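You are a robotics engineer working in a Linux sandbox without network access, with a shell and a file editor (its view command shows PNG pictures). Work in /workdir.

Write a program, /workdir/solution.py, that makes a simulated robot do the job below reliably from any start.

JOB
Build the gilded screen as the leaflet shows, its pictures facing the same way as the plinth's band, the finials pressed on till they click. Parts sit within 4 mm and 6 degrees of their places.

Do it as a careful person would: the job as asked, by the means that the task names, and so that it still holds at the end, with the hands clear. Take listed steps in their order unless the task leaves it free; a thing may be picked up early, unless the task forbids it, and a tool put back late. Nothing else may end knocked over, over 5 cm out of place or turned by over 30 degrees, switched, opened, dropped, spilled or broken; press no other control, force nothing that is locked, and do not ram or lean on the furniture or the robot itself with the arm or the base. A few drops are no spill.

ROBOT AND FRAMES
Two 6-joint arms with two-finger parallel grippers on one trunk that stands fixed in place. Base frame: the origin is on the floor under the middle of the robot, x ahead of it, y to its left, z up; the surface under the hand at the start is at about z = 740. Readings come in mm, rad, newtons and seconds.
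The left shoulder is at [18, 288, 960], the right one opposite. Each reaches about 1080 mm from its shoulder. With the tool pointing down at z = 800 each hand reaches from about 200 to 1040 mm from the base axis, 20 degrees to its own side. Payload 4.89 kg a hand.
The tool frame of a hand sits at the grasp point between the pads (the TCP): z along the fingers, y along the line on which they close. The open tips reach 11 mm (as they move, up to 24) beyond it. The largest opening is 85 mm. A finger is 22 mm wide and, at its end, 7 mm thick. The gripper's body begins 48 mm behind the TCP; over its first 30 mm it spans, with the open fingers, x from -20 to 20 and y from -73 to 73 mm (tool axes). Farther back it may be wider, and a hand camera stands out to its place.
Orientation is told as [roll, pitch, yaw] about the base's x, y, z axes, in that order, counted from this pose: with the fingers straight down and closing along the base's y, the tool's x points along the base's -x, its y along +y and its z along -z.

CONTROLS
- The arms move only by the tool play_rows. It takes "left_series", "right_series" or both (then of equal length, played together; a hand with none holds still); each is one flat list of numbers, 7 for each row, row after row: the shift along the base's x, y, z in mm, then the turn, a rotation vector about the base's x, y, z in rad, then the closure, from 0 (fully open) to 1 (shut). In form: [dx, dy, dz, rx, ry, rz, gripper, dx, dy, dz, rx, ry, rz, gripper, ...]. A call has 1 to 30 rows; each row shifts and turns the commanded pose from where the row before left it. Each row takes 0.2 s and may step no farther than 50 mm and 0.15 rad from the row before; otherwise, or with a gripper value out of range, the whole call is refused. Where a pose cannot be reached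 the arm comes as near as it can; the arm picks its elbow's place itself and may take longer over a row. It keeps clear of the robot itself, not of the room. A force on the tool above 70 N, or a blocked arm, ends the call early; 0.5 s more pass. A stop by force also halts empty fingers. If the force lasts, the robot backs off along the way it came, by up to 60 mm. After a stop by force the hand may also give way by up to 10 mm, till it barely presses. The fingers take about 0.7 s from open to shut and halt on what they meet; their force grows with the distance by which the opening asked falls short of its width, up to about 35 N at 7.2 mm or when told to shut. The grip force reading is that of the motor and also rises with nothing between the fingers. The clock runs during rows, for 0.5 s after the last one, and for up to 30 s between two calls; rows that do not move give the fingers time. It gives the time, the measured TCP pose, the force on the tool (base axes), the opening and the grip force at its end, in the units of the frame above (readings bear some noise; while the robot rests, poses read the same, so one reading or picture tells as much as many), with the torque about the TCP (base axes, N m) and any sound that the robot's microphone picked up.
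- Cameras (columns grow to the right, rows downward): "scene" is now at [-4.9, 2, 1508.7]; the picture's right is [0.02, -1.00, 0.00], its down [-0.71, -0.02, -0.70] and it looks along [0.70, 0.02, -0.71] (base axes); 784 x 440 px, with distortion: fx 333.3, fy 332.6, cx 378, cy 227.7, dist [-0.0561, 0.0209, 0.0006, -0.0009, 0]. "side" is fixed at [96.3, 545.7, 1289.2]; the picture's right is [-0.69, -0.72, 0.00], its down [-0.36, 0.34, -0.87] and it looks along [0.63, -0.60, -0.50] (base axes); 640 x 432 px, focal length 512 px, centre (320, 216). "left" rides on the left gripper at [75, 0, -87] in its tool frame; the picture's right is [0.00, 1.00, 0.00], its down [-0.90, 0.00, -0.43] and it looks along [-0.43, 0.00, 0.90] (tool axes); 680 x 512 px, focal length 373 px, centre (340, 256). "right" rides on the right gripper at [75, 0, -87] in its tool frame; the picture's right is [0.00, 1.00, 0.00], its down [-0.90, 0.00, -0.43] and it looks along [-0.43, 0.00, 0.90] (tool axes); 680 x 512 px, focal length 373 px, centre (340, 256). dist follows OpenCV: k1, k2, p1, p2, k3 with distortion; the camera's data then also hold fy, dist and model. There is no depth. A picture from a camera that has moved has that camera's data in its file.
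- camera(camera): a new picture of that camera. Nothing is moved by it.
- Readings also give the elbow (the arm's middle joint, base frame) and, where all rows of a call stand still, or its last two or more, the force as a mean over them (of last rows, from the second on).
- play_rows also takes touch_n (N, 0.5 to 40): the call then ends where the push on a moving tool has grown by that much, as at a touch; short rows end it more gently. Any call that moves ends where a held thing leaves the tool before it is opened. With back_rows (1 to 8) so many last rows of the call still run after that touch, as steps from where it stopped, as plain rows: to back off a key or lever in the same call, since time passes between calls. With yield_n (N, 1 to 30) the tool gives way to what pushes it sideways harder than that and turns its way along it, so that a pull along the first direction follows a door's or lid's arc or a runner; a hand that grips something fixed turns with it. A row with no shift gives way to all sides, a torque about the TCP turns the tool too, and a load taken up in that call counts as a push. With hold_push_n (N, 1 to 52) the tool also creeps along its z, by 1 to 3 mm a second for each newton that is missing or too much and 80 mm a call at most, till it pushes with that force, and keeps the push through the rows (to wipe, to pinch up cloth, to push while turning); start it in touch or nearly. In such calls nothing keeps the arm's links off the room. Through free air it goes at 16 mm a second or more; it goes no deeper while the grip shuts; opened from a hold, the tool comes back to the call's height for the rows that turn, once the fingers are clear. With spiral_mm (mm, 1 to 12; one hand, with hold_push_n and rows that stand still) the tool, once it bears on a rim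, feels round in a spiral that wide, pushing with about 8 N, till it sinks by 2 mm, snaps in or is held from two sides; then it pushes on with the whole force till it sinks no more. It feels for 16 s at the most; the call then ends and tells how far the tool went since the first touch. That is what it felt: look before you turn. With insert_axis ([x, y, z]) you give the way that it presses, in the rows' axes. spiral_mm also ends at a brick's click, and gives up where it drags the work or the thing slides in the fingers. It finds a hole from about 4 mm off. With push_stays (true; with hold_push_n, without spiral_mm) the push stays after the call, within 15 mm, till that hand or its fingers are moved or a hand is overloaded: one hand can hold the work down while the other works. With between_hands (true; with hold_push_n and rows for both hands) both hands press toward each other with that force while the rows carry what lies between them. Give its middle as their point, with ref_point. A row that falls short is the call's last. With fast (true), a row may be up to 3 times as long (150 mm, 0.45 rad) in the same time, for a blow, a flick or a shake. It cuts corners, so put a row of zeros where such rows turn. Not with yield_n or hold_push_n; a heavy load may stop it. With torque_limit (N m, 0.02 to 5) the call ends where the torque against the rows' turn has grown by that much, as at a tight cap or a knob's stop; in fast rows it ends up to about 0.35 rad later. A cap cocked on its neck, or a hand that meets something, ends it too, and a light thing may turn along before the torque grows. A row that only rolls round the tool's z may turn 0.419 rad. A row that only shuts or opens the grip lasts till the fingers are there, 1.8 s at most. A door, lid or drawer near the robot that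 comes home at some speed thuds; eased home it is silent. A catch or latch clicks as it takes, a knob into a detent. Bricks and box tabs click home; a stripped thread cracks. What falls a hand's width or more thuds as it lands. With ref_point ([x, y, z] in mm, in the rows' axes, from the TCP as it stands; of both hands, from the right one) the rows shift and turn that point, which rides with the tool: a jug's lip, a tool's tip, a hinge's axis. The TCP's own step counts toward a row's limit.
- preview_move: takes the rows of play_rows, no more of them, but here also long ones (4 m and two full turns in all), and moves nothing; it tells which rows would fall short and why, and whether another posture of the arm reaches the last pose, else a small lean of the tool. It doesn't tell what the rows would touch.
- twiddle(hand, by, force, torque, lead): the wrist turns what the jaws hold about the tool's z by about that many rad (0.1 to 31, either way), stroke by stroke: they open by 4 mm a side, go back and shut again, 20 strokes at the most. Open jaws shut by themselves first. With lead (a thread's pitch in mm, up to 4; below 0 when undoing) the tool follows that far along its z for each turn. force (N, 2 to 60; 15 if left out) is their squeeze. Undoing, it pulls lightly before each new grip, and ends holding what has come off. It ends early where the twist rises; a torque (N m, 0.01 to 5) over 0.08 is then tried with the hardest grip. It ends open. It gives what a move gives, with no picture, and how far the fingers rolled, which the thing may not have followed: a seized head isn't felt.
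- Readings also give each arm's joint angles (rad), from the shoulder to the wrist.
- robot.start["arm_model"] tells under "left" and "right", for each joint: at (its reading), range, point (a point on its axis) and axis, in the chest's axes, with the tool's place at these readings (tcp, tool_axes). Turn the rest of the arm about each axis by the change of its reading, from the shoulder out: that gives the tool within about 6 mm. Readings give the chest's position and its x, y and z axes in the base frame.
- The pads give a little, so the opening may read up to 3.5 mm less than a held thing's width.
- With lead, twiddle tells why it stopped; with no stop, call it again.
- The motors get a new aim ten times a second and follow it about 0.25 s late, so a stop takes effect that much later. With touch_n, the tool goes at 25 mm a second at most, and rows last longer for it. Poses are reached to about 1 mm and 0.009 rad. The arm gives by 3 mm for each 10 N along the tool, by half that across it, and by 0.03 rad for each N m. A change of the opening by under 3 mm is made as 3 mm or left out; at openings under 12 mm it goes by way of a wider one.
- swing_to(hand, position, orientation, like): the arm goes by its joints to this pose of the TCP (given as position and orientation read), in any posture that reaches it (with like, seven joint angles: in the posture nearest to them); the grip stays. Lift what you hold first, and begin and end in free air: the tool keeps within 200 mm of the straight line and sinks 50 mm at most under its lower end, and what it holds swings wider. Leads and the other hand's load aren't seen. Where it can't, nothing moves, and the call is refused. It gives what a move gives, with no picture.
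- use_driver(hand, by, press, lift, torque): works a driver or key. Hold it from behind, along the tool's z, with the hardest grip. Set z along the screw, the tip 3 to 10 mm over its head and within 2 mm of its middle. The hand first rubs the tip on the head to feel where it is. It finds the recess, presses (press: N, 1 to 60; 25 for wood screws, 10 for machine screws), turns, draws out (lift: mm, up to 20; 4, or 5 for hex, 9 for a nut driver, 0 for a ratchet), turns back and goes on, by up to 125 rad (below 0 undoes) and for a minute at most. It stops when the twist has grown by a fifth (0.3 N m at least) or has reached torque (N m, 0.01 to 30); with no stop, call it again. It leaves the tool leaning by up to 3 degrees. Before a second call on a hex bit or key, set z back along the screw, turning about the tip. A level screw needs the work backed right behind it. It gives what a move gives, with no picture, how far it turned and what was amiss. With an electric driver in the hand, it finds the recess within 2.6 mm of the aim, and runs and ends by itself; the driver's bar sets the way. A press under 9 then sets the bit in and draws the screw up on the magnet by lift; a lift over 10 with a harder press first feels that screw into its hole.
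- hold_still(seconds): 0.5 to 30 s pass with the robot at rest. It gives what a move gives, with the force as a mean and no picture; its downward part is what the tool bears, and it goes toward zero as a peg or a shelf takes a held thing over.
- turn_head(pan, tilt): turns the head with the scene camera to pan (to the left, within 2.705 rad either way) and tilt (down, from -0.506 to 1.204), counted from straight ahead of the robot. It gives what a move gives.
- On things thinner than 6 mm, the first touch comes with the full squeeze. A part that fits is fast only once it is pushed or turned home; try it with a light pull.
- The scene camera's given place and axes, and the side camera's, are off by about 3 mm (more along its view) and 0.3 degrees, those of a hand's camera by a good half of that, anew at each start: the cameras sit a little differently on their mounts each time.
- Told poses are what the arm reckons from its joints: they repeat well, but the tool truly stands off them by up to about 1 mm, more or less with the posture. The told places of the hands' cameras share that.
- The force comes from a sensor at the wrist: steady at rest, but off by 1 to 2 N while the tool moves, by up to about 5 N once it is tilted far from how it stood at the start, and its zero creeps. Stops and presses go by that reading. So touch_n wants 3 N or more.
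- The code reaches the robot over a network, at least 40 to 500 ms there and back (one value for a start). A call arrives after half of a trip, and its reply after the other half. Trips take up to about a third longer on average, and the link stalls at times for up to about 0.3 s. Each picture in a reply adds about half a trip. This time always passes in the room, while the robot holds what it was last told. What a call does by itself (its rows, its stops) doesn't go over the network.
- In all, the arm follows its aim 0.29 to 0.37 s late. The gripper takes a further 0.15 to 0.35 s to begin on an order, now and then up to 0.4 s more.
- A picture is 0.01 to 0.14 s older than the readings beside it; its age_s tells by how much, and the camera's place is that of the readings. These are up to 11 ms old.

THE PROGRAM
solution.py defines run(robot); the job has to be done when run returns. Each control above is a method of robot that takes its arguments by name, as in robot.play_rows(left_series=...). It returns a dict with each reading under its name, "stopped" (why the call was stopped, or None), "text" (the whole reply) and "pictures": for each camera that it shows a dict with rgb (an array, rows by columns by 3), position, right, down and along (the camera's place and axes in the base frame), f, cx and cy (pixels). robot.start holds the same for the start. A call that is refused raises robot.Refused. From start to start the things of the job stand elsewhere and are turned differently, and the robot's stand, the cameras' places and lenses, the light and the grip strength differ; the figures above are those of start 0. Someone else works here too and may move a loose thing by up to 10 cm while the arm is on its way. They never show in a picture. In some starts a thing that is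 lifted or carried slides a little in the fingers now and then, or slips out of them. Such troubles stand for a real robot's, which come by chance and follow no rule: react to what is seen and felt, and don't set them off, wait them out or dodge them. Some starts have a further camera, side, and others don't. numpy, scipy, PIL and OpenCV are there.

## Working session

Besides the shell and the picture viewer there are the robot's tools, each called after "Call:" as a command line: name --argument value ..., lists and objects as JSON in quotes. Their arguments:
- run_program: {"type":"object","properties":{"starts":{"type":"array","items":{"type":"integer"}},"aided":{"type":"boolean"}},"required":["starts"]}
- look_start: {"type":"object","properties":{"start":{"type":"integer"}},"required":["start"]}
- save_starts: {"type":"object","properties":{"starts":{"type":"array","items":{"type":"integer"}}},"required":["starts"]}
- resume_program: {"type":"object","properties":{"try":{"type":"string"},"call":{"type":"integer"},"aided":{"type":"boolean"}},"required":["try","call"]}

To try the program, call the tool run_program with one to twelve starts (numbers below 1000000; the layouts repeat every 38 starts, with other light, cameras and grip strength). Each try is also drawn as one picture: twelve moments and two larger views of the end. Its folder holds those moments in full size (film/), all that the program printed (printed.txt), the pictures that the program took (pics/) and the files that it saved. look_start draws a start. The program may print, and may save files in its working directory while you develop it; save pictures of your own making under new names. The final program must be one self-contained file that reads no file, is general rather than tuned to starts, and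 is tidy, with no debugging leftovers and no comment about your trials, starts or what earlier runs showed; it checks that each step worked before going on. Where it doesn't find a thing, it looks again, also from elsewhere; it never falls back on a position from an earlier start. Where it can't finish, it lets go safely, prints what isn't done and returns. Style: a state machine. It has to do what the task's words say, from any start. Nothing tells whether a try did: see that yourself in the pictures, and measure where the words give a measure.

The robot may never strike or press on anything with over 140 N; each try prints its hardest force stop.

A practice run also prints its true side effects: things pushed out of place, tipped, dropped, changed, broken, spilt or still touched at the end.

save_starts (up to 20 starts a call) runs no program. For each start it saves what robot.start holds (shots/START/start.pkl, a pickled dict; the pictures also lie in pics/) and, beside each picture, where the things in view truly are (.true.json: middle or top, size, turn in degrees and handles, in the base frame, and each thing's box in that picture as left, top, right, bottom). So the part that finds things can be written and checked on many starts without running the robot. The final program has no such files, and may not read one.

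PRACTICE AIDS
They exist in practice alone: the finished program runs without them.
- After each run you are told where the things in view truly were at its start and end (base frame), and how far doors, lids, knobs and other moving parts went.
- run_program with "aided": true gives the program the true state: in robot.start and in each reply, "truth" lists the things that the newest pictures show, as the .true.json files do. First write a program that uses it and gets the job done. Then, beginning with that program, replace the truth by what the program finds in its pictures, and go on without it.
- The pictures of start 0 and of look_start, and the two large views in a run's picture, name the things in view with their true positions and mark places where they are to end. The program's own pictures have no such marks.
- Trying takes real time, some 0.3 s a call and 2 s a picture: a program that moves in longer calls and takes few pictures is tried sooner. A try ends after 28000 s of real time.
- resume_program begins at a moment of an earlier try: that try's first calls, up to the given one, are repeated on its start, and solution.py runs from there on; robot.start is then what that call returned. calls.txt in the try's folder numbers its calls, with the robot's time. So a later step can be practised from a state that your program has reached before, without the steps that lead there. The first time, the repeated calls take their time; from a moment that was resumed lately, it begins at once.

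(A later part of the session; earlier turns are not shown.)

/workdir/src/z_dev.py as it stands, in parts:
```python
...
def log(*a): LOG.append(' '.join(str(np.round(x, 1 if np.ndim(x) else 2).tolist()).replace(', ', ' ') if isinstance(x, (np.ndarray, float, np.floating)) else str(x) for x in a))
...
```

View /workdir/runs/029_start199/film.png

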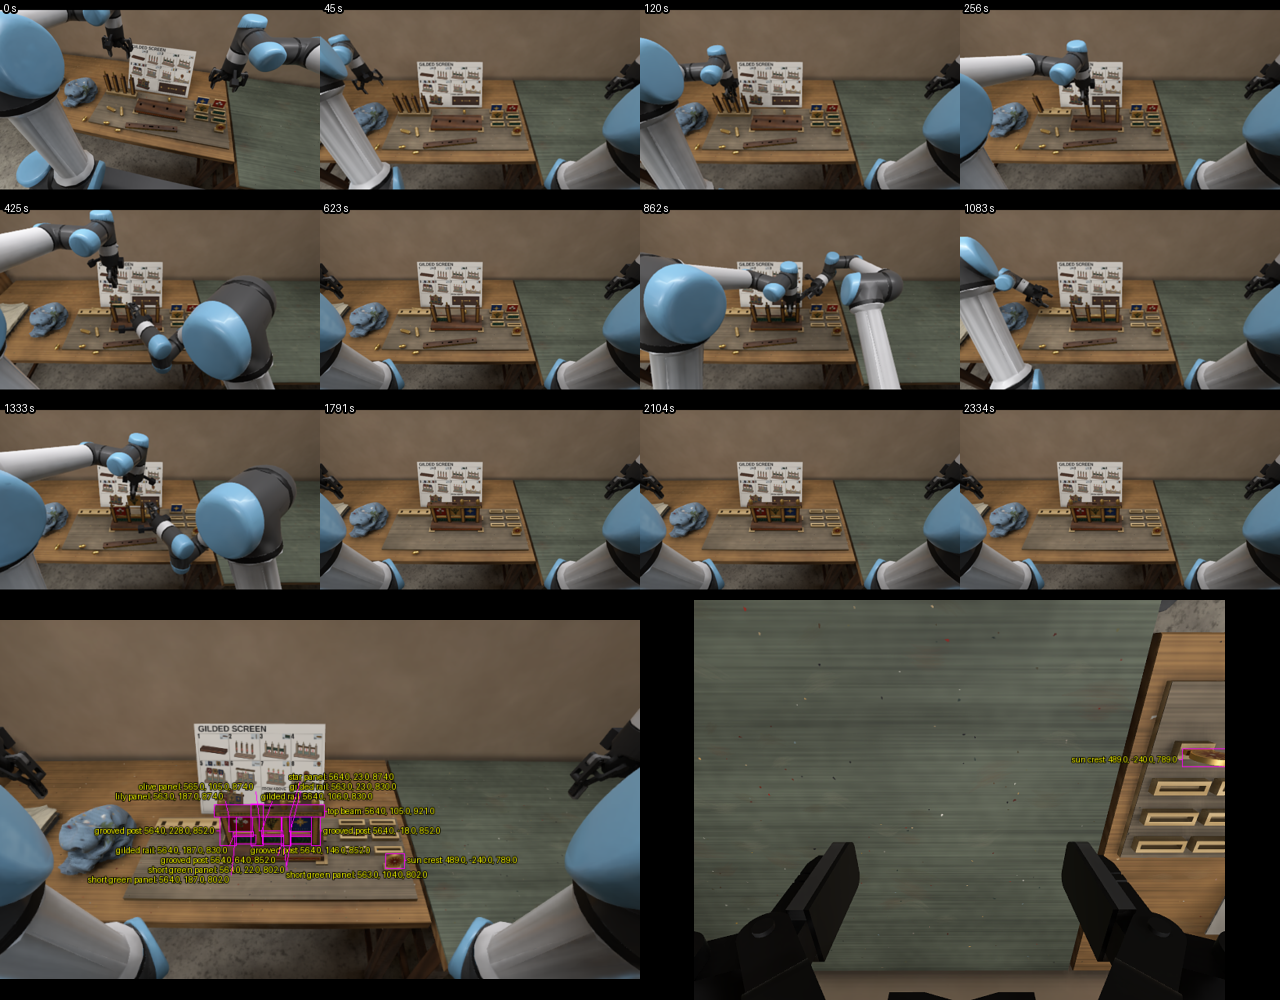

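```bash
cd /workdir && grep -v "PRINT While\|  paint" runs/029_start199/log.txt | grep -B12 -A62 "TROUBLE the green" | cut -c1-200; grep -n "plan finial" runs/029_start199/log.txt | cut -c1-200
```

```text
   #180 l 11 rows [24.0 375.0 111.0]  -> [533.2 185.4 1022.9] F [0.5 -0.3 0.4] w 7.9  
   #181 l 3 rows [29.0 0.0 -28.0]  -> [562.9 185.0 994.8] F [-0.2 -0.7 0.4] w 7.9  
   #182 r 11 rows [41.0 361.0 20.0]  -> [479.5 -230.2 1120.0] F [-0.7 -2.4 0.1] w 85.2  
   #183 r 12 rows [7.0 342.0 -174.0]  -> [486.5 112.1 946.0] F [-2.0 -5.1 -0.6] w 85.2  
ALIGN call 183 t 415.7 real 1030
   #184 camera {'camera': 'left'}
   #185 camera {'camera': 'right'}
  measure 2 q 0.69 off [-1.1 -0.9 154.4 -0.9 -0.1 0.1] moved [-1.3 -1.2 -6.7 -0.9 -0.1 0.0] anchor [0.4 0.1] jig [562.2 103.4 782.0 -0.0] 1s
REPLAN call 185 t 415.7 real 1033
  plan green panel 82.0 cost 3.21 sink 26 from [-14.7 -344.1 -4.1] [('left', 7.9, None, [1.4, 0.3, 57.8], [-0.0, 0.02, -1.0])]
CARRY call 185 t 415.7 real 1033
   #186 l 2 rows [1.0 0.0 7.0]  -> [563.4 185.6 1002.3] F [-0.1 -0.2 -0.2] w 0.0 stopped in row 2 (left hand): the held thing left the tool 
  TROUBLE the green panel slipped out of the left hand
RECOVER call 186 t 419.0 real 1039
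   #187 l 2 rows [0.0 0.0 0.0]  -> [563.4 185.6 1002.3] F [0.3 0.2 0.1] w 16.8  
   #188 l 17 rows [0.0 -1.1 72.0] {'touch_n': 8} -> [563.3 184.3 1074.0] F [0.7 0.2 0.1] w 16.8  
CHECK call 188 t 424.6 real 1046
   #189 camera {'camera': 'left'}
   #190 camera {'camera': 'right'}
  measure 2 q 0.4 off [-0.3 0.2 30.8 0.5 -0.4 0.1] moved [0.1 -0.1 30.8 0.5 -0.4 0.3] anchor [0.5 -0.0] jig [562.2 103.2 782.0 0.1] 1s
INSPECT call 190 t 424.6 real 1049
   #191 l 14 rows [-123.0 406.0 26.0]  -> [439.2 590.0 1100.6] F [0.6 -1.0 0.2] w 16.8  
   #192 r 12 rows [-7.0 -360.0 174.0]  -> [479.7 -248.1 1120.3] F [-0.7 -1.7 0.0] w 85.2  
   #193 r 10 rows [-40.0 -342.0 -20.0]  -> [440.6 -590.0 1100.6] F [0.4 0.4 0.0] w 85.2  
   #194 l 2 rows [0.0 0.0 0.0]  -> [439.5 589.8 1100.6] F [0.4 -0.1 0.2] w 84.7  
   #195 l 15 rows [57.0 -485.0 -196.0]  -> [497.2 105.6 904.3] F [0.1 -0.4 3.6] w 85.2  
   #196 camera {'camera': 'left'}
   #197 l 15 rows [-57.0 484.0 196.0]  -> [439.8 589.4 1100.4] F [0.2 -0.8 0.2] w 85.2  
   #198 r 23 rows [44.0 820.0 -183.0]  -> [484.2 231.0 917.2] F [-0.1 -1.4 -0.4] w 85.2  
   #199 camera {'camera': 'right'}
   #200 r 23 rows [-44.0 -821.0 183.0]  -> [440.3 -589.5 1100.3] F [0.6 0.5 -0.1] w 85.2  
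  measure 2 q 0.45 off [-1.1 0.3 6.4 0.0 1.1 -0.1] moved [1.3 2.1 6.6 0.0 1.1 -0.1] anchor [0.6 -0.3] jig [563.9 105.2 782.0 0.1] 1s
  PRINT Looking for the green panel again.
SEARCH call 200 t 459.2 real 1090
   #201 l 13 rows [240.0 -360.0 -183.0]  -> [679.7 229.6 918.0] F [-1.2 0.3 -0.3] w 85.2  
   #202 camera {'camera': 'left'}
   #203 l 6 rows [-3.0 -159.0 -19.0]  -> [676.7 70.6 898.9] F [-1.5 -0.3 1.4] w 85.2  
   #204 camera {'camera': 'left'}
   #205 l 5 rows [-92.0 52.0 106.0]  -> [584.4 122.5 1005.1] F [-1.5 -0.2 0.8] w 85.2  
   #206 l 10 rows [-104.0 94.0 -75.0]  -> [480.2 216.3 930.3] F [0.6 -0.5 0.2] w 85.2  
   #207 camera {'camera': 'left'}
   #208 l 9 rows [-32.0 -146.0 -32.0]  -> [448.7 70.7 898.2] F [0.3 -0.4 2.5] w 85.2  
   #209 camera {'camera': 'left'}
   #210 l 22 rows [-9.0 519.0 202.0]  -> [440.0 589.7 1099.6] F [-0.2 -0.3 0.1] w 85.2  
  follow beam True q 0.77 [-1.8 -0.3 -0.5 0.0 -0.0 -0.2]
  follow rail True q 0.65 [3.0 1.2 0.7 2.0 -9.3 -0.7]
  follow rail True q 0.68 [-1.1 -3.1 0.2 -1.1 -1.4 -0.3]
  follow finial True q 0.66 [-0.6 -4.6 -0.1 2.0 0.0 -0.2]
  search green panel False [([39.0, -346.0, -5.0], 0.75), ([-16.0, -246.0, -5.0], 0.73)] 0s
  search green panel False [([39.0, -346.0, -5.0], 0.75), ([-16.0, -246.0, -5.0], 0.73)] 0s
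SURVEY call 210 t 481.3 real 1122
   #211 l 5 rows [-40.0 -45.0 -145.0]  -> [399.9 544.6 955.3] F [0.3 0.4 0.2] w 84.7  
   #212 camera {'camera': 'left'}
   #213 l 4 rows [86.0 1.0 -11.0]  -> [486.1 545.5 944.1] F [0.5 -0.6 0.6] w 84.7  
   #214 camera {'camera': 'left'}
   #215 l 5 rows [0.0 -140.0 0.0]  -> [485.5 405.3 944.0] F [0.4 -0.2 0.8] w 85.2  
   #216 camera {'camera': 'left'}
   #217 l 4 rows [-86.0 0.0 10.0]  -> [400.2 405.8 954.0] F [0.5 -0.2 0.2] w 85.2  
   #218 camera {'camera': 'left'}
   #219 l 8 rows [-14.0 -187.0 -5.0]  -> [386.0 218.8 949.3] F [0.4 0.2 0.9] w 85.2  
   #220 camera {'camera': 'left'}
   #221 l 4 rows [88.0 0.0 -13.0]  -> [473.9 219.0 936.1] F [-0.3 -0.9 1.8] w 85.2  
   #222 camera {'camera': 'left'}
   #223 l 7 rows [202.0 0.0 16.0]  -> [675.7 218.2 952.2] F [-0.1 -0.3 0.5] w 84.7  
   #224 camera {'camera': 'left'}
   #225 l 5 rows [0.0 151.0 0.0]  -> [676.0 369.9 952.6] F [-0.1 -0.7 0.0] w 85.2  
   #226 camera {'camera': 'left'}
   #227 l 5 rows [0.0 139.0 -1.0]  -> [676.0 509.5 951.7] F [-0.3 0.1 0.5] w 85.2  
   #228 camera {'camera': 'left'}
   #229 l 13 rows [-36.0 -465.0 -4.0]  -> [639.6 43.8 948.4] F [0.2 0.6 1.0] w 85.2  
   #230 camera {'camera': 'left'}
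   #231 l 2 rows [-4.0 -10.0 38.0]  -> [636.0 33.1 985.8] F [-0.1 0.0 0.6] w 85.2  
   #232 l 7 rows [-192.0 11.0 -70.0]  -> [444.1 44.7 915.9] F [0.7 -0.4 2.0] w 85.2  
   #233 camera {'camera': 'left'}
   #234 l 4 rows [-92.0 -1.0 20.0]  -> [351.6 43.4 936.0] F [0.9 -0.1 1.5] w 85.2  
1090:  plan finial -123.0 cost 3.77 sink 0 from [-154.8 285.1 -21.5] [('left', 20.8, 42.8, [-13.2, 0.0, 30.9], [0.5, -0.0, -0.87])]
1155:  plan finial -41.0 cost 4.4 sink 0 from [95.6 -46.6 -20.2] [('left', 20.8, 42.8, [-15.9, 0.0, 27.4], [0.97, -0.0, -0.26])]
1221:  plan finial 41.0 cost 4.19 sink 0 from [-153.8 429.9 -32.5] [('left', 35, 57, [-17.0, 0.0, 17.5], [1.0, 0.0, 0.0])]
1403:  plan finial 41.0 cost 4.21 sink 0 from [-186.8 205.2 -34.5] [('right', 35, 57, [-17.0, 4.0, 17.5], [1.0, 0.0, 0.0])]
1459:  plan finial 123.0 cost 3.9 sink 0 from [-133.4 -126.3 -20.1] [('left', 20.8, 42.8, [-17.0, 0.0, 20.0], [0.97, -0.0, -0.26])]
```

```bash
cd /workdir && cat > t93.py <<'EOF'
import glob,re,collections,numpy as np
C=collections.Counter()
for f in sorted(glob.glob('runs/02[89]*/log.txt')):
    L=open(f).read()
    for kn,y,cost,sink,fr,legs in re.findall(r'  plan (.*?) (-?[\d.]+) cost (\S+) sink (\S+) from (\[.*?\]) (\[.*\])',L):
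        legs=eval(legs); l=legs[-1]
        if l[2] is None: continue
        if kn.endswith('panel') or kn in('rail','beam','crest','post'): C[(kn if kn[:5] in('green',) or not kn.endswith('panel') else 'picture',len(legs),l[1],round(l[3][2]),round(l[4][2],1),int(sink))]+=1
for k in sorted(C): 
    if C[k]>1: print(k,C[k])
print()
for f in sorted(glob.glob('runs/02[89]*/log.txt')):
    L=open(f).read()
    for m in re.finditer(r'^SET_DOWN.*?\n(.*?)^[A-Z]',L,re.S|re.M):
        kn,fr,legs=re.findall(r'  plan (.*?) -?[\d.]+ cost \S+ sink \S+ from (\[.*?\]) (\[.*\])',L[:m.start()])[-1]
        zs=[float(x) for x in re.findall(r'-> \[\S+ \S+ (\S+)\]',m[1])]; d=re.findall(r'(\d+) rows (\[.*?\])',m[1])
        print(f[5:-8],kn,fr,eval(legs)[0][:2],'top',max(zs[:-2] or [0])-782,[x for x in d[:3]])
EOF
python t93.py; grep -A3 -B3 "measure 2 q 0.45 off \[-1.1 0.3 6.4" runs/029_start199/log.txt | cut -c1-170;  grep -A2 "measure 2 q 0.4 off \[-0.3 0.2 30.8" runs/029_start199/log.txt | cut -c1-170
```

```text
('beam', 1, 28, 29, -1.0, 0) 24
('crest', 1, 8, 55, -1.0, 0) 23
('green panel', 1, 8, 51, -1.0, 34) 67
('green panel', 1, 8, 51, -1.0, 38) 5
('picture', 1, 8, 77, -1.0, 0) 72
('post', 1, 22, 130, -1.0, 0) 13
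('post', 1, 22, 131, -1.0, 0) 84
('rail', 1, 18, 30, -1.0, 16) 61
('rail', 1, 18, 33, -1.0, 12) 11
('rail', 1, 68, 19, -1.0, 0) 9
('rail', 1, 68, 25, -1.0, 0) 2
('rail', 2, 18, 30, -1.0, 16) 4
('rail', 3, 18, 30, -1.0, 16) 5

028_start183 finial [-188.1 272.7 -30.9] ('left', 35) top 17.5 [('11', '[61.0 -316.0 -11.0]'), ('24', '[0.0 0.0 -33.0]'), ('2', '[0.0 0.0 0.0]')]
028_start183 finial [-190.1 185.6 -30.8] ('left', 35) top 16.299999999999955 [('13', '[59.0 -228.0 -9.0]'), ('22', '[1.0 0.0 -31.0]'), ('2', '[0.0 0.0 0.0]')]
028_start185 finial [-160.5 413.2 -31.0] ('left', 35) top 17.5 [('24', '[30.0 -422.0 -10.0]'), ('24', '[0.0 -2.0 -33.0]'), ('2', '[0.0 0.0 0.0]')]
028_start186 rail [-46.0 424.3 -34.7] ('left', 68) top 14.899999999999977 [('17', '[-33.5 -96.2 -2.1]'), ('16', '[-29.5 -84.8 -1.9]'), ('24', '[1.0 1.0 -33.0]')]
028_start186 rail [82.6 415.9 -28.0] ('left', 68) top 57.10000000000002 [('2', '[-28.0 0.0 28.0]'), ('18', '[-77.8 -93.2 -22.2]'), ('17', '[-69.2 -82.8 -19.8]')]
028_start186 finial [-178.5 414.9 -32.7] ('left', 35) top 18.200000000000045 [('30', '[49.0 -406.0 -6.0]'), ('23', '[0.0 1.0 -32.0]'), ('2', '[0.0 0.0 0.0]')]
028_start186 finial [-182.7 99.5 -32.6] ('right', 35) top 20.799999999999955 [('20', '[31.6 -50.5 -3.7]'), ('19', '[28.4 -45.5 -3.3]'), ('23', '[0.0 -2.0 -32.0]')]
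028_start187 rail [115.5 415.8 -32.0] ('left', 68) top 45.10000000000002 [('2', '[-28.0 0.0 28.0]'), ('19', '[-116.6 -135.1 -19.5]'), ('18', '[-104.4 -120.9 -17.5]')]
028_start189 finial [-192.2 133.6 -31.4] ('left', 35) top 17.899999999999977 [('13', '[63.0 -173.0 -10.0]'), ('24', '[1.0 0.0 -33.0]'), ('2', '[0.0 0.0 0.0]')]
028_start191 post [79.3 359.6 61.9] ('left', 22.0) top -782 [('6', '[-110.0 -121.0 -22.0]')]
028_start192 rail [-11.0 410.2 -32.8] ('left', 68) top 13.0 [('16', '[-40.3 -90.3 -4.6]'), ('16', '[-37.7 -84.7 -4.4]'), ('22', '[0.0 -1.0 -31.0]')]
028_start192 finial [-71.0 106.0 -19.3] ('left', 35) top 16.5 [('12', '[-51.0 -144.0 -22.0]'), ('22', '[-1.0 0.0 -31.0]'), ('2', '[0.0 0.0 0.0]')]
028_start193 finial [-187.7 222.2 -31.9] ('right', 35) top 21.799999999999955 [('18', '[34.9 -76.2 -5.3]'), ('17', '[31.1 -67.8 -4.7]'), ('23', '[2.0 -2.0 -32.0]')]
029_start121 finial [-127.9 420.8 -34.4] ('left', 35) top 45.89999999999998 [('23', '[-22.0 -371.0 20.0]'), ('2', '[22.0 -17.0 -28.0]'), ('23', '[0.0 0.0 -32.0]')]
029_start124 finial [-81.3 138.0 -20.3] ('left', 35) top 45.39999999999998 [('14', '[-70.0 -120.0 5.0]'), ('3', '[23.0 -17.0 -28.0]'), ('23', '[0.0 0.0 -32.0]')]
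029_start124 finial [81.9 131.0 -19.7] ('left', 20.8) top 236.60000000000002 [('12', '[0.0 0.0 150.0]'), ('19', '[-217.0 -129.0 49.0]'), ('16', '[1.0 0.0 -219.0]')]
029_start148 rail [85.9 414.6 -26.7] ('left', 68) top 63.299999999999955 [('3', '[0.0 0.0 40.0]'), ('18', '[-99.5 -89.5 -7.9]'), ('17', '[-88.5 -79.5 -7.1]')]
029_start148 rail [-44.4 426.2 -34.6] ('left', 68) top 50.299999999999955 [('17', '[-32.9 -97.8 17.0]'), ('16', '[-29.1 -86.2 15.0]'), ('3', '[-2.0 1.0 -40.0]')]
029_start148 finial [-178.4 415.0 -32.3] ('left', 35) top 57.10000000000002 [('30', '[46.0 -407.0 33.0]'), ('2', '[2.0 0.0 -39.0]'), ('23', '[0.0 0.0 -32.0]')]
029_start163 rail [145.6 390.9 -34.1] ('left', 68) top 87.20000000000005 [('4', '[-64.0 0.0 64.0]'), ('8', '[-187.0 -150.0 -72.0]'), ('24', '[-1.0 0.0 -33.0]')]
029_start197 finial [-133.7 420.2 -31.5] ('left', 35) top 48.0 [('23', '[-20.0 -370.0 21.0]'), ('3', '[22.0 -19.0 -29.0]'), ('23', '[0.0 1.0 -32.0]')]
029_start197 finial [-194.6 133.2 -30.1] ('right', 20.8) top 317.20000000000005 [('17', '[-276.0 548.0 48.0]'), ('3', '[-40.0 0.0 1.0]'), ('15', '[-72.0 -85.0 -163.0]')]
029_start199 rail [116.9 273.4 -23.3] ('left', 68) top 217.29999999999995 [('5', '[-106.0 0.0 106.0]'), ('14', '[-98.0 -247.0 81.0]'), ('13', '[-65.0 -207.0 -179.0]')]
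029_start199 finial [-153.8 429.9 -32.5] ('left', 35) top -782 [('4', '[8.0 -1.0 90.0]'), ('26', '[21.0 -549.0 -100.0]')]
029_start199 finial [-186.8 205.2 -34.5] ('right', 35) top 46.39999999999998 [('17', '[35.0 -326.0 19.0]'), ('2', '[27.0 0.0 -28.0]'), ('23', '[0.0 0.0 -32.0]')]
029_start200 finial [-82.1 138.7 -20.0] ('left', 35) top 45.700000000000045 [('14', '[-70.0 -118.0 9.0]'), ('3', '[23.0 -17.0 -29.0]'), ('22', '[0.0 0.0 -31.0]')]
029_start21 finial [-81.3 96.5 -19.4] ('left', 35) top 45.700000000000045 [('13', '[-69.0 -121.0 6.0]'), ('2', '[21.0 -17.0 -28.0]'), ('23', '[0.0 -1.0 -32.0]')]
   #198 r 23 rows [44.0 820.0 -183.0]  -> [484.2 231.0 917.2] F [-0.1 -1.4 -0.4] w 85.2  
   #199 camera {'camera': 'right'}
   #200 r 23 rows [-44.0 -821.0 183.0]  -> [440.3 -589.5 1100.3] F [0.6 0.5 -0.1] w 85.2  
  measure 2 q 0.45 off [-1.1 0.3 6.4 0.0 1.1 -0.1] moved [1.3 2.1 6.6 0.0 1.1 -0.1] anchor [0.6 -0.3] jig [563.9 105.2 782.0 0.1] 1s
  paint 0.0
  PRINT Looking for the green panel again.
SEARCH call 200 t 459.2 real 1090
  measure 2 q 0.4 off [-0.3 0.2 30.8 0.5 -0.4 0.1] moved [0.1 -0.1 30.8 0.5 -0.4 0.3] anchor [0.5 -0.0] jig [562.2 103.2 782.0 0.1] 1s
  paint 0.0
INSPECT call 190 t 424.6 real 1049
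```

```bash
cd /workdir && grep -v "PRINT While\|  paint" runs/029_start197/log.txt | grep -B9 -A4 "TROUBLE" | cut -c1-190 | head -130; grep "plan finial" runs/029_start197/log.txt | cut -c1-180
```

```text
   #635 camera {'camera': 'left'}
  follow finial True q 0.76 [-0.1 0.9 -2.0 -0.7 0.6 -0.5]
   #636 l 2 rows [0.0 0.0 0.0]  -> [475.4 90.9 816.5] F [0.8 0.5 -0.6] w 30.0  
   #637 l 13 rows [35.0 25.0 -21.0]  -> [510.4 116.0 795.3] F [-0.9 -1.1 0.4] w 30.0  
   #638 camera {'camera': 'left'}
  follow finial True q 0.67 [0.5 -1.3 0.6 1.1 -1.0 0.8]
GRASP call 638 t 1694.5 real 3124
   #639 l 2 rows [3.0 1.0 0.0]  -> [512.9 117.2 795.1] F [-1.2 -1.1 0.0] w 30.0  
   #640 l 13 rows [9.0 -18.0 -29.0] {'touch_n': 5} -> [520.8 103.5 773.7] F [-1.2 -1.1 0.0] w 30.0 stopped in row 11 (left hand): touch 
  TROUBLE the fingers met something beside the finial
RECOVER call 640 t 1700.1 real 3130
   #641 l 2 rows [0.0 0.0 0.0]  -> [520.8 103.6 773.8] F [-1.2 -1.0 0.2] w 30.0  
   #642 l 17 rows [-17.3 36.0 59.5] {'touch_n': 8} -> [504.2 139.6 832.9] F [-0.6 -1.1 0.7] w 30.0  
CHOOSE call 642 t 1705.8 real 3141
--
   #647 camera {'camera': 'right'}
  follow finial True q 0.76 [-0.9 4.0 1.1 -0.6 0.6 -0.4]
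   #648 r 2 rows [0.0 0.0 0.0]  -> [478.7 103.0 817.4] F [-0.9 0.5 2.5] w 42.8  
   #649 r 13 rows [29.0 13.0 -23.0]  -> [508.2 115.8 794.6] F [-1.6 -1.4 1.6] w 42.8  
   #650 camera {'camera': 'right'}
  follow finial True q 0.7 [0.7 -1.3 0.3 0.6 -0.6 0.4]
GRASP call 650 t 1734.1 real 3184
   #651 r 2 rows [2.0 1.0 0.0]  -> [509.9 116.7 794.7] F [-2.2 -2.2 1.9] w 34.8  
   #652 r 13 rows [9.0 -18.0 -29.0] {'touch_n': 5} -> [518.3 101.2 769.4] F [-2.9 -2.1 2.4] w 34.8 stopped in row 13 (right hand): touch 
  TROUBLE the fingers met something beside the finial
RECOVER call 652 t 1740.4 real 3193
   #653 r 2 rows [0.0 0.0 0.0]  -> [518.4 101.2 769.4] F [-2.9 -2.6 1.9] w 34.8  
   #654 r 17 rows [-17.4 35.9 59.5] {'touch_n': 8} -> [501.6 137.8 829.0] F [-1.1 -1.7 1.1] w 34.8  
CHOOSE call 654 t 1746.2 real 3205
--
   #659 camera {'camera': 'left'}
  follow finial True q 0.76 [-0.4 -1.1 -1.9 -0.8 0.7 -0.6]
   #660 l 2 rows [0.0 0.0 0.0]  -> [473.4 90.4 816.8] F [0.6 0.8 0.0] w 25.6  
   #661 l 13 rows [38.0 24.0 -19.0]  -> [511.7 114.4 797.7] F [-1.1 -1.1 1.0] w 25.6  
   #662 camera {'camera': 'left'}
  follow finial True q 0.7 [0.4 -1.4 0.7 0.6 -0.6 0.4]
GRASP call 662 t 1768.9 real 3232
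   #663 l 2 rows [2.0 1.0 0.0]  -> [513.8 115.4 797.7] F [-1.1 -0.9 0.5] w 25.6  
   #664 l 13 rows [8.0 -18.0 -29.0] {'touch_n': 5} -> [521.2 98.8 771.1] F [-1.8 -1.3 1.0] w 25.2 stopped in row 13 (left hand): touch 
  TROUBLE the fingers met something beside the finial
RECOVER call 664 t 1775.1 real 3238
   #665 l 2 rows [0.0 0.0 0.0]  -> [521.3 99.0 771.4] F [-1.4 -1.1 1.1] w 25.2  
   #666 l 17 rows [-17.3 36.3 59.3] {'touch_n': 8} -> [505.0 135.4 831.3] F [-0.9 -1.0 0.0] w 25.6  
CHOOSE call 666 t 1780.9 real 3248
--
   #671 camera {'camera': 'right'}
  follow finial True q 0.75 [-0.7 3.4 0.9 -0.8 0.5 -0.5]
   #672 r 2 rows [0.0 0.0 0.0]  -> [478.4 102.3 817.6] F [-1.5 1.0 2.5] w 34.4  
   #673 r 15 rows [25.0 23.0 -31.0]  -> [503.6 123.9 786.6] F [-1.4 -2.1 2.3] w 34.4  
   #674 camera {'camera': 'right'}
  follow finial True q 0.61 [0.5 -1.3 0.4 -0.3 -0.4 -0.2]
GRASP call 674 t 1810.5 real 3293
   #675 r 2 rows [1.0 2.0 -1.0]  -> [504.3 126.1 785.7] F [-1.4 -2.3 1.9] w 34.4  
   #676 r 13 rows [12.0 -24.0 -22.0] {'touch_n': 5} -> [514.8 105.9 768.1] F [-1.1 -2.6 3.3] w 34.4 stopped in row 13 (right hand): touch 
  TROUBLE the fingers met something beside the finial
RECOVER call 676 t 1816.5 real 3300
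   #677 r 2 rows [0.0 0.0 0.0]  -> [514.6 106.4 768.1] F [-1.3 -1.9 2.3] w 34.4  
   #678 r 17 rows [-24.2 47.9 46.9] {'touch_n': 8} -> [491.2 154.0 815.1] F [-1.1 -2.6 1.4] w 34.4  
CHOOSE call 678 t 1822.2 real 3309
--
   #735 r 3 rows [0.0 1.0 0.0]  -> [697.9 79.6 959.5] F [-1.3 1.5 2.0] w 20.8  
   #736 r 12 rows [0.0 0.0 -10.0] {'touch_n': 5} -> [697.8 79.5 954.9] F [-1.3 1.2 4.1] w 20.8 stopped in row 10 (right hand): touch 
   #737 r 4 rows [0.0 0.0 5.0]  -> [698.0 79.3 959.6] F [-1.9 0.1 2.7] w 20.8  
   #738 r 6 rows [4.0 -1.0 0.0]  -> [701.6 78.4 959.8] F [-1.5 0.1 2.5] w 20.8  
   #739 r 12 rows [0.0 0.0 -10.0] {'touch_n': 5} -> [701.8 78.4 954.9] F [-1.5 0.5 3.4] w 20.8 stopped in row 10 (right hand): touch 
   #740 r 4 rows [0.0 0.0 5.0]  -> [701.4 78.3 959.7] F [-2.2 0.9 2.3] w 20.8  
   #741 r 4 rows [0.0 2.0 0.0]  -> [701.5 80.5 959.6] F [-2.2 0.4 2.3] w 20.8  
   #742 r 12 rows [0.0 0.0 -10.0] {'touch_n': 5} -> [701.5 80.3 954.7] F [-1.6 1.1 3.8] w 20.8 stopped in row 10 (right hand): touch 
   #743 r 4 rows [0.0 0.0 5.0]  -> [701.7 80.4 960.1] F [-2.2 0.9 1.8] w 20.8  
  TROUBLE the finial did not go in
RECOVER call 743 t 1970.4 real 3578
   #744 r 3 rows [0.0 0.0 6.0]  -> [701.5 80.5 965.7] F [-2.5 0.7 2.2] w 20.8  
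REPLAN call 744 t 1972.0 real 3580
SET_DOWN call 744 t 1972.0 real 3580
  plan finial -123.0 cost 1.36 sink 0 from [-125.5 254.8 -16.1] [('right', 20.8, 42.8, [0.0, 0.0, 33.3], [0.0, 0.0, -1.0])]
  plan finial -41.0 cost 5.46 sink 0 from [81.7 115.0 -19.6] [('left', 20.8, 42.8, [-17.4, 0.0, 22.7], [0.97, -0.0, -0.26])]
  plan finial 41.0 cost 4.22 sink 0 from [-133.7 420.2 -31.5] [('left', 35, 57, [-17.0, -7.0, 17.5], [1.0, 0.0, 0.0])]
  plan finial 41.0 cost 3.59 sink 0 from [-131.3 46.8 -22.1] [('right', 20.8, 42.8, [-17.0, 0.0, 20.5], [1.0, -0.0, 0.0])]
  plan finial 123.0 cost 5.22 sink 0 from [-192.8 134.1 -30.2] [('left', 20.8, 29.8, [-17.0, 0.0, 15.5], [1.0, -0.0, 0.0])]
  plan finial 123.0 cost 5.71 sink 0 from [-191.7 133.1 -29.6] [('right', 20.8, 29.8, [-17.0, 0.0, 15.5], [1.0, -0.0, 0.0])]
  plan finial 123.0 cost 10.39 sink 0 from [-194.7 133.1 -30.2] [('left', 20.8, 25.8, [-17.8, 0.0, 13.0], [1.0, -0.0, 0.0])]
  plan finial 123.0 cost 7.24 sink 0 from [-192.0 133.2 -29.5] [('right', 20.8, 29.8, [-17.0, 0.0, 20.0], [0.97, -0.0, -0.26])]
  plan finial 123.0 cost 11.67 sink 0 from [-194.6 133.2 -30.1] [('right', 20.8, 25.8, [-17.8, 0.0, 13.0], [1.0, -0.0, 0.0])]
  plan finial 123.0 cost 3.61 sink 0 from [-126.8 39.2 -21.7] [('left', 20.8, 42.8, [-17.0, 0.0, 20.5], [1.0, -0.0, 0.0])]
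```

```bash
cd /workdir && ls && wc -l src/* && ls runs | tail -30 && cat build.py
```

```text
build.py
cal005.npy
cases.py
dev.py
dv.py
e1.py
e2.py
e3.py
e4.py
e5.py
e6.py
ed1.py
ed2.py
ed3.py
ed4.py
ed5.py
ed6.py
ed7.py
lg.sh
lib0.py
mont.py
pics
pl005.npy
rp.py
runs
shots
sim.py
solution.py
solution_x.py
src
src_v1
src_v10
src_v2
src_v3
src_v4
src_v5
src_v6
src_v7
src_v8
src_v9
start0
sub.py
t1.py
t10.py
t11.py
t12.py
t13.py
t14.py
t15.py
t16.py
t17.py
t18.py
t19.py
t2.py
t20.py
t21.py
t22.py
t23.py
t24.py
t25.py
t26.py
t27.py
t28.py
t29.py
t3.py
t30.py
t31.py
t32.py
t33.py
t34.py
t35.py
t36.py
t37.py
t38.py
t39.py
t4.py
t40.py
t41.py
t42.py
t43.py
t44.py
t45.py
t46.py
t47.py
t48.py
t49.py
t5.py
t50.py
t51.py
t52.py
t53.py
t54.py
t55.py
t56.py
t57.py
t58.py
t59.py
t6.py
t60.py
t61.py
t62.py
t63.py
t64.py
t65.py
t66.py
t67.py
t68.py
t69.py
t7.py
t70.py
t71.py
t72.py
t73.py
t74.py
t75.py
t76.py
t77.py
t78.py
t79.py
t8.py
t80.py
t81.py
t82.py
t83.py
t84.py
t85.py
t86.py
t87.py
t88.py
t89.py
t9.py
t90.py
t91.py
t92.py
t93.py
tr.sh
v
x1.py
x2.py
x3.py
x4.py
x5.py
    14 src/a_head.py
   153 src/b_geom.py
    93 src/c_shape.py
   116 src/d_arm.py
   269 src/d_parts.py
   233 src/e_view.py
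   356 src/f_hand.py
   482 src/g_scene.py
   256 src/h_plan.py
   487 src/j_job.py
   109 src/z_dev.py
  2568 total
027_start177
027_start178
027_start179
027_start180
027_start181
027_start182
028_start183
028_start184
028_start185
028_start186
028_start187
028_start188
028_start189
028_start190
028_start191
028_start192
028_start193
028_start194
029_start121
029_start124
029_start148
029_start163
029_start191
029_start195
029_start196
029_start197
029_start198
029_start199
029_start200
029_start21
"""build.py final | dev [stop=N] [resume=RUN:CALL] [exp=file]"""
import sys,glob,pickle,base64
src=''.join(open(f).read() for f in sorted(glob.glob('/workdir/src/[a-y]_*.py')))
if sys.argv[1]=='dev':
    o=dict(a.split('=') for a in sys.argv[2:]); res=None
    if 'resume' in o:
        r,c=o['resume'].split(':'); res=base64.b64encode(pickle.dumps(pickle.load(open(f'/workdir/runs/{r}/rec.pkl','rb'))['snaps'][int(c)])).decode()
    src+=f"\nSTOP_AT={o.get('stop',99)}\nRESUME={res!r}\n"+open('/workdir/src/z_dev.py').read()
    if 'exp' in o: src+='\n'+open(o['exp']).read()
open('/workdir/solution.py','w').write(src); compile(src,'solution.py','exec')
```

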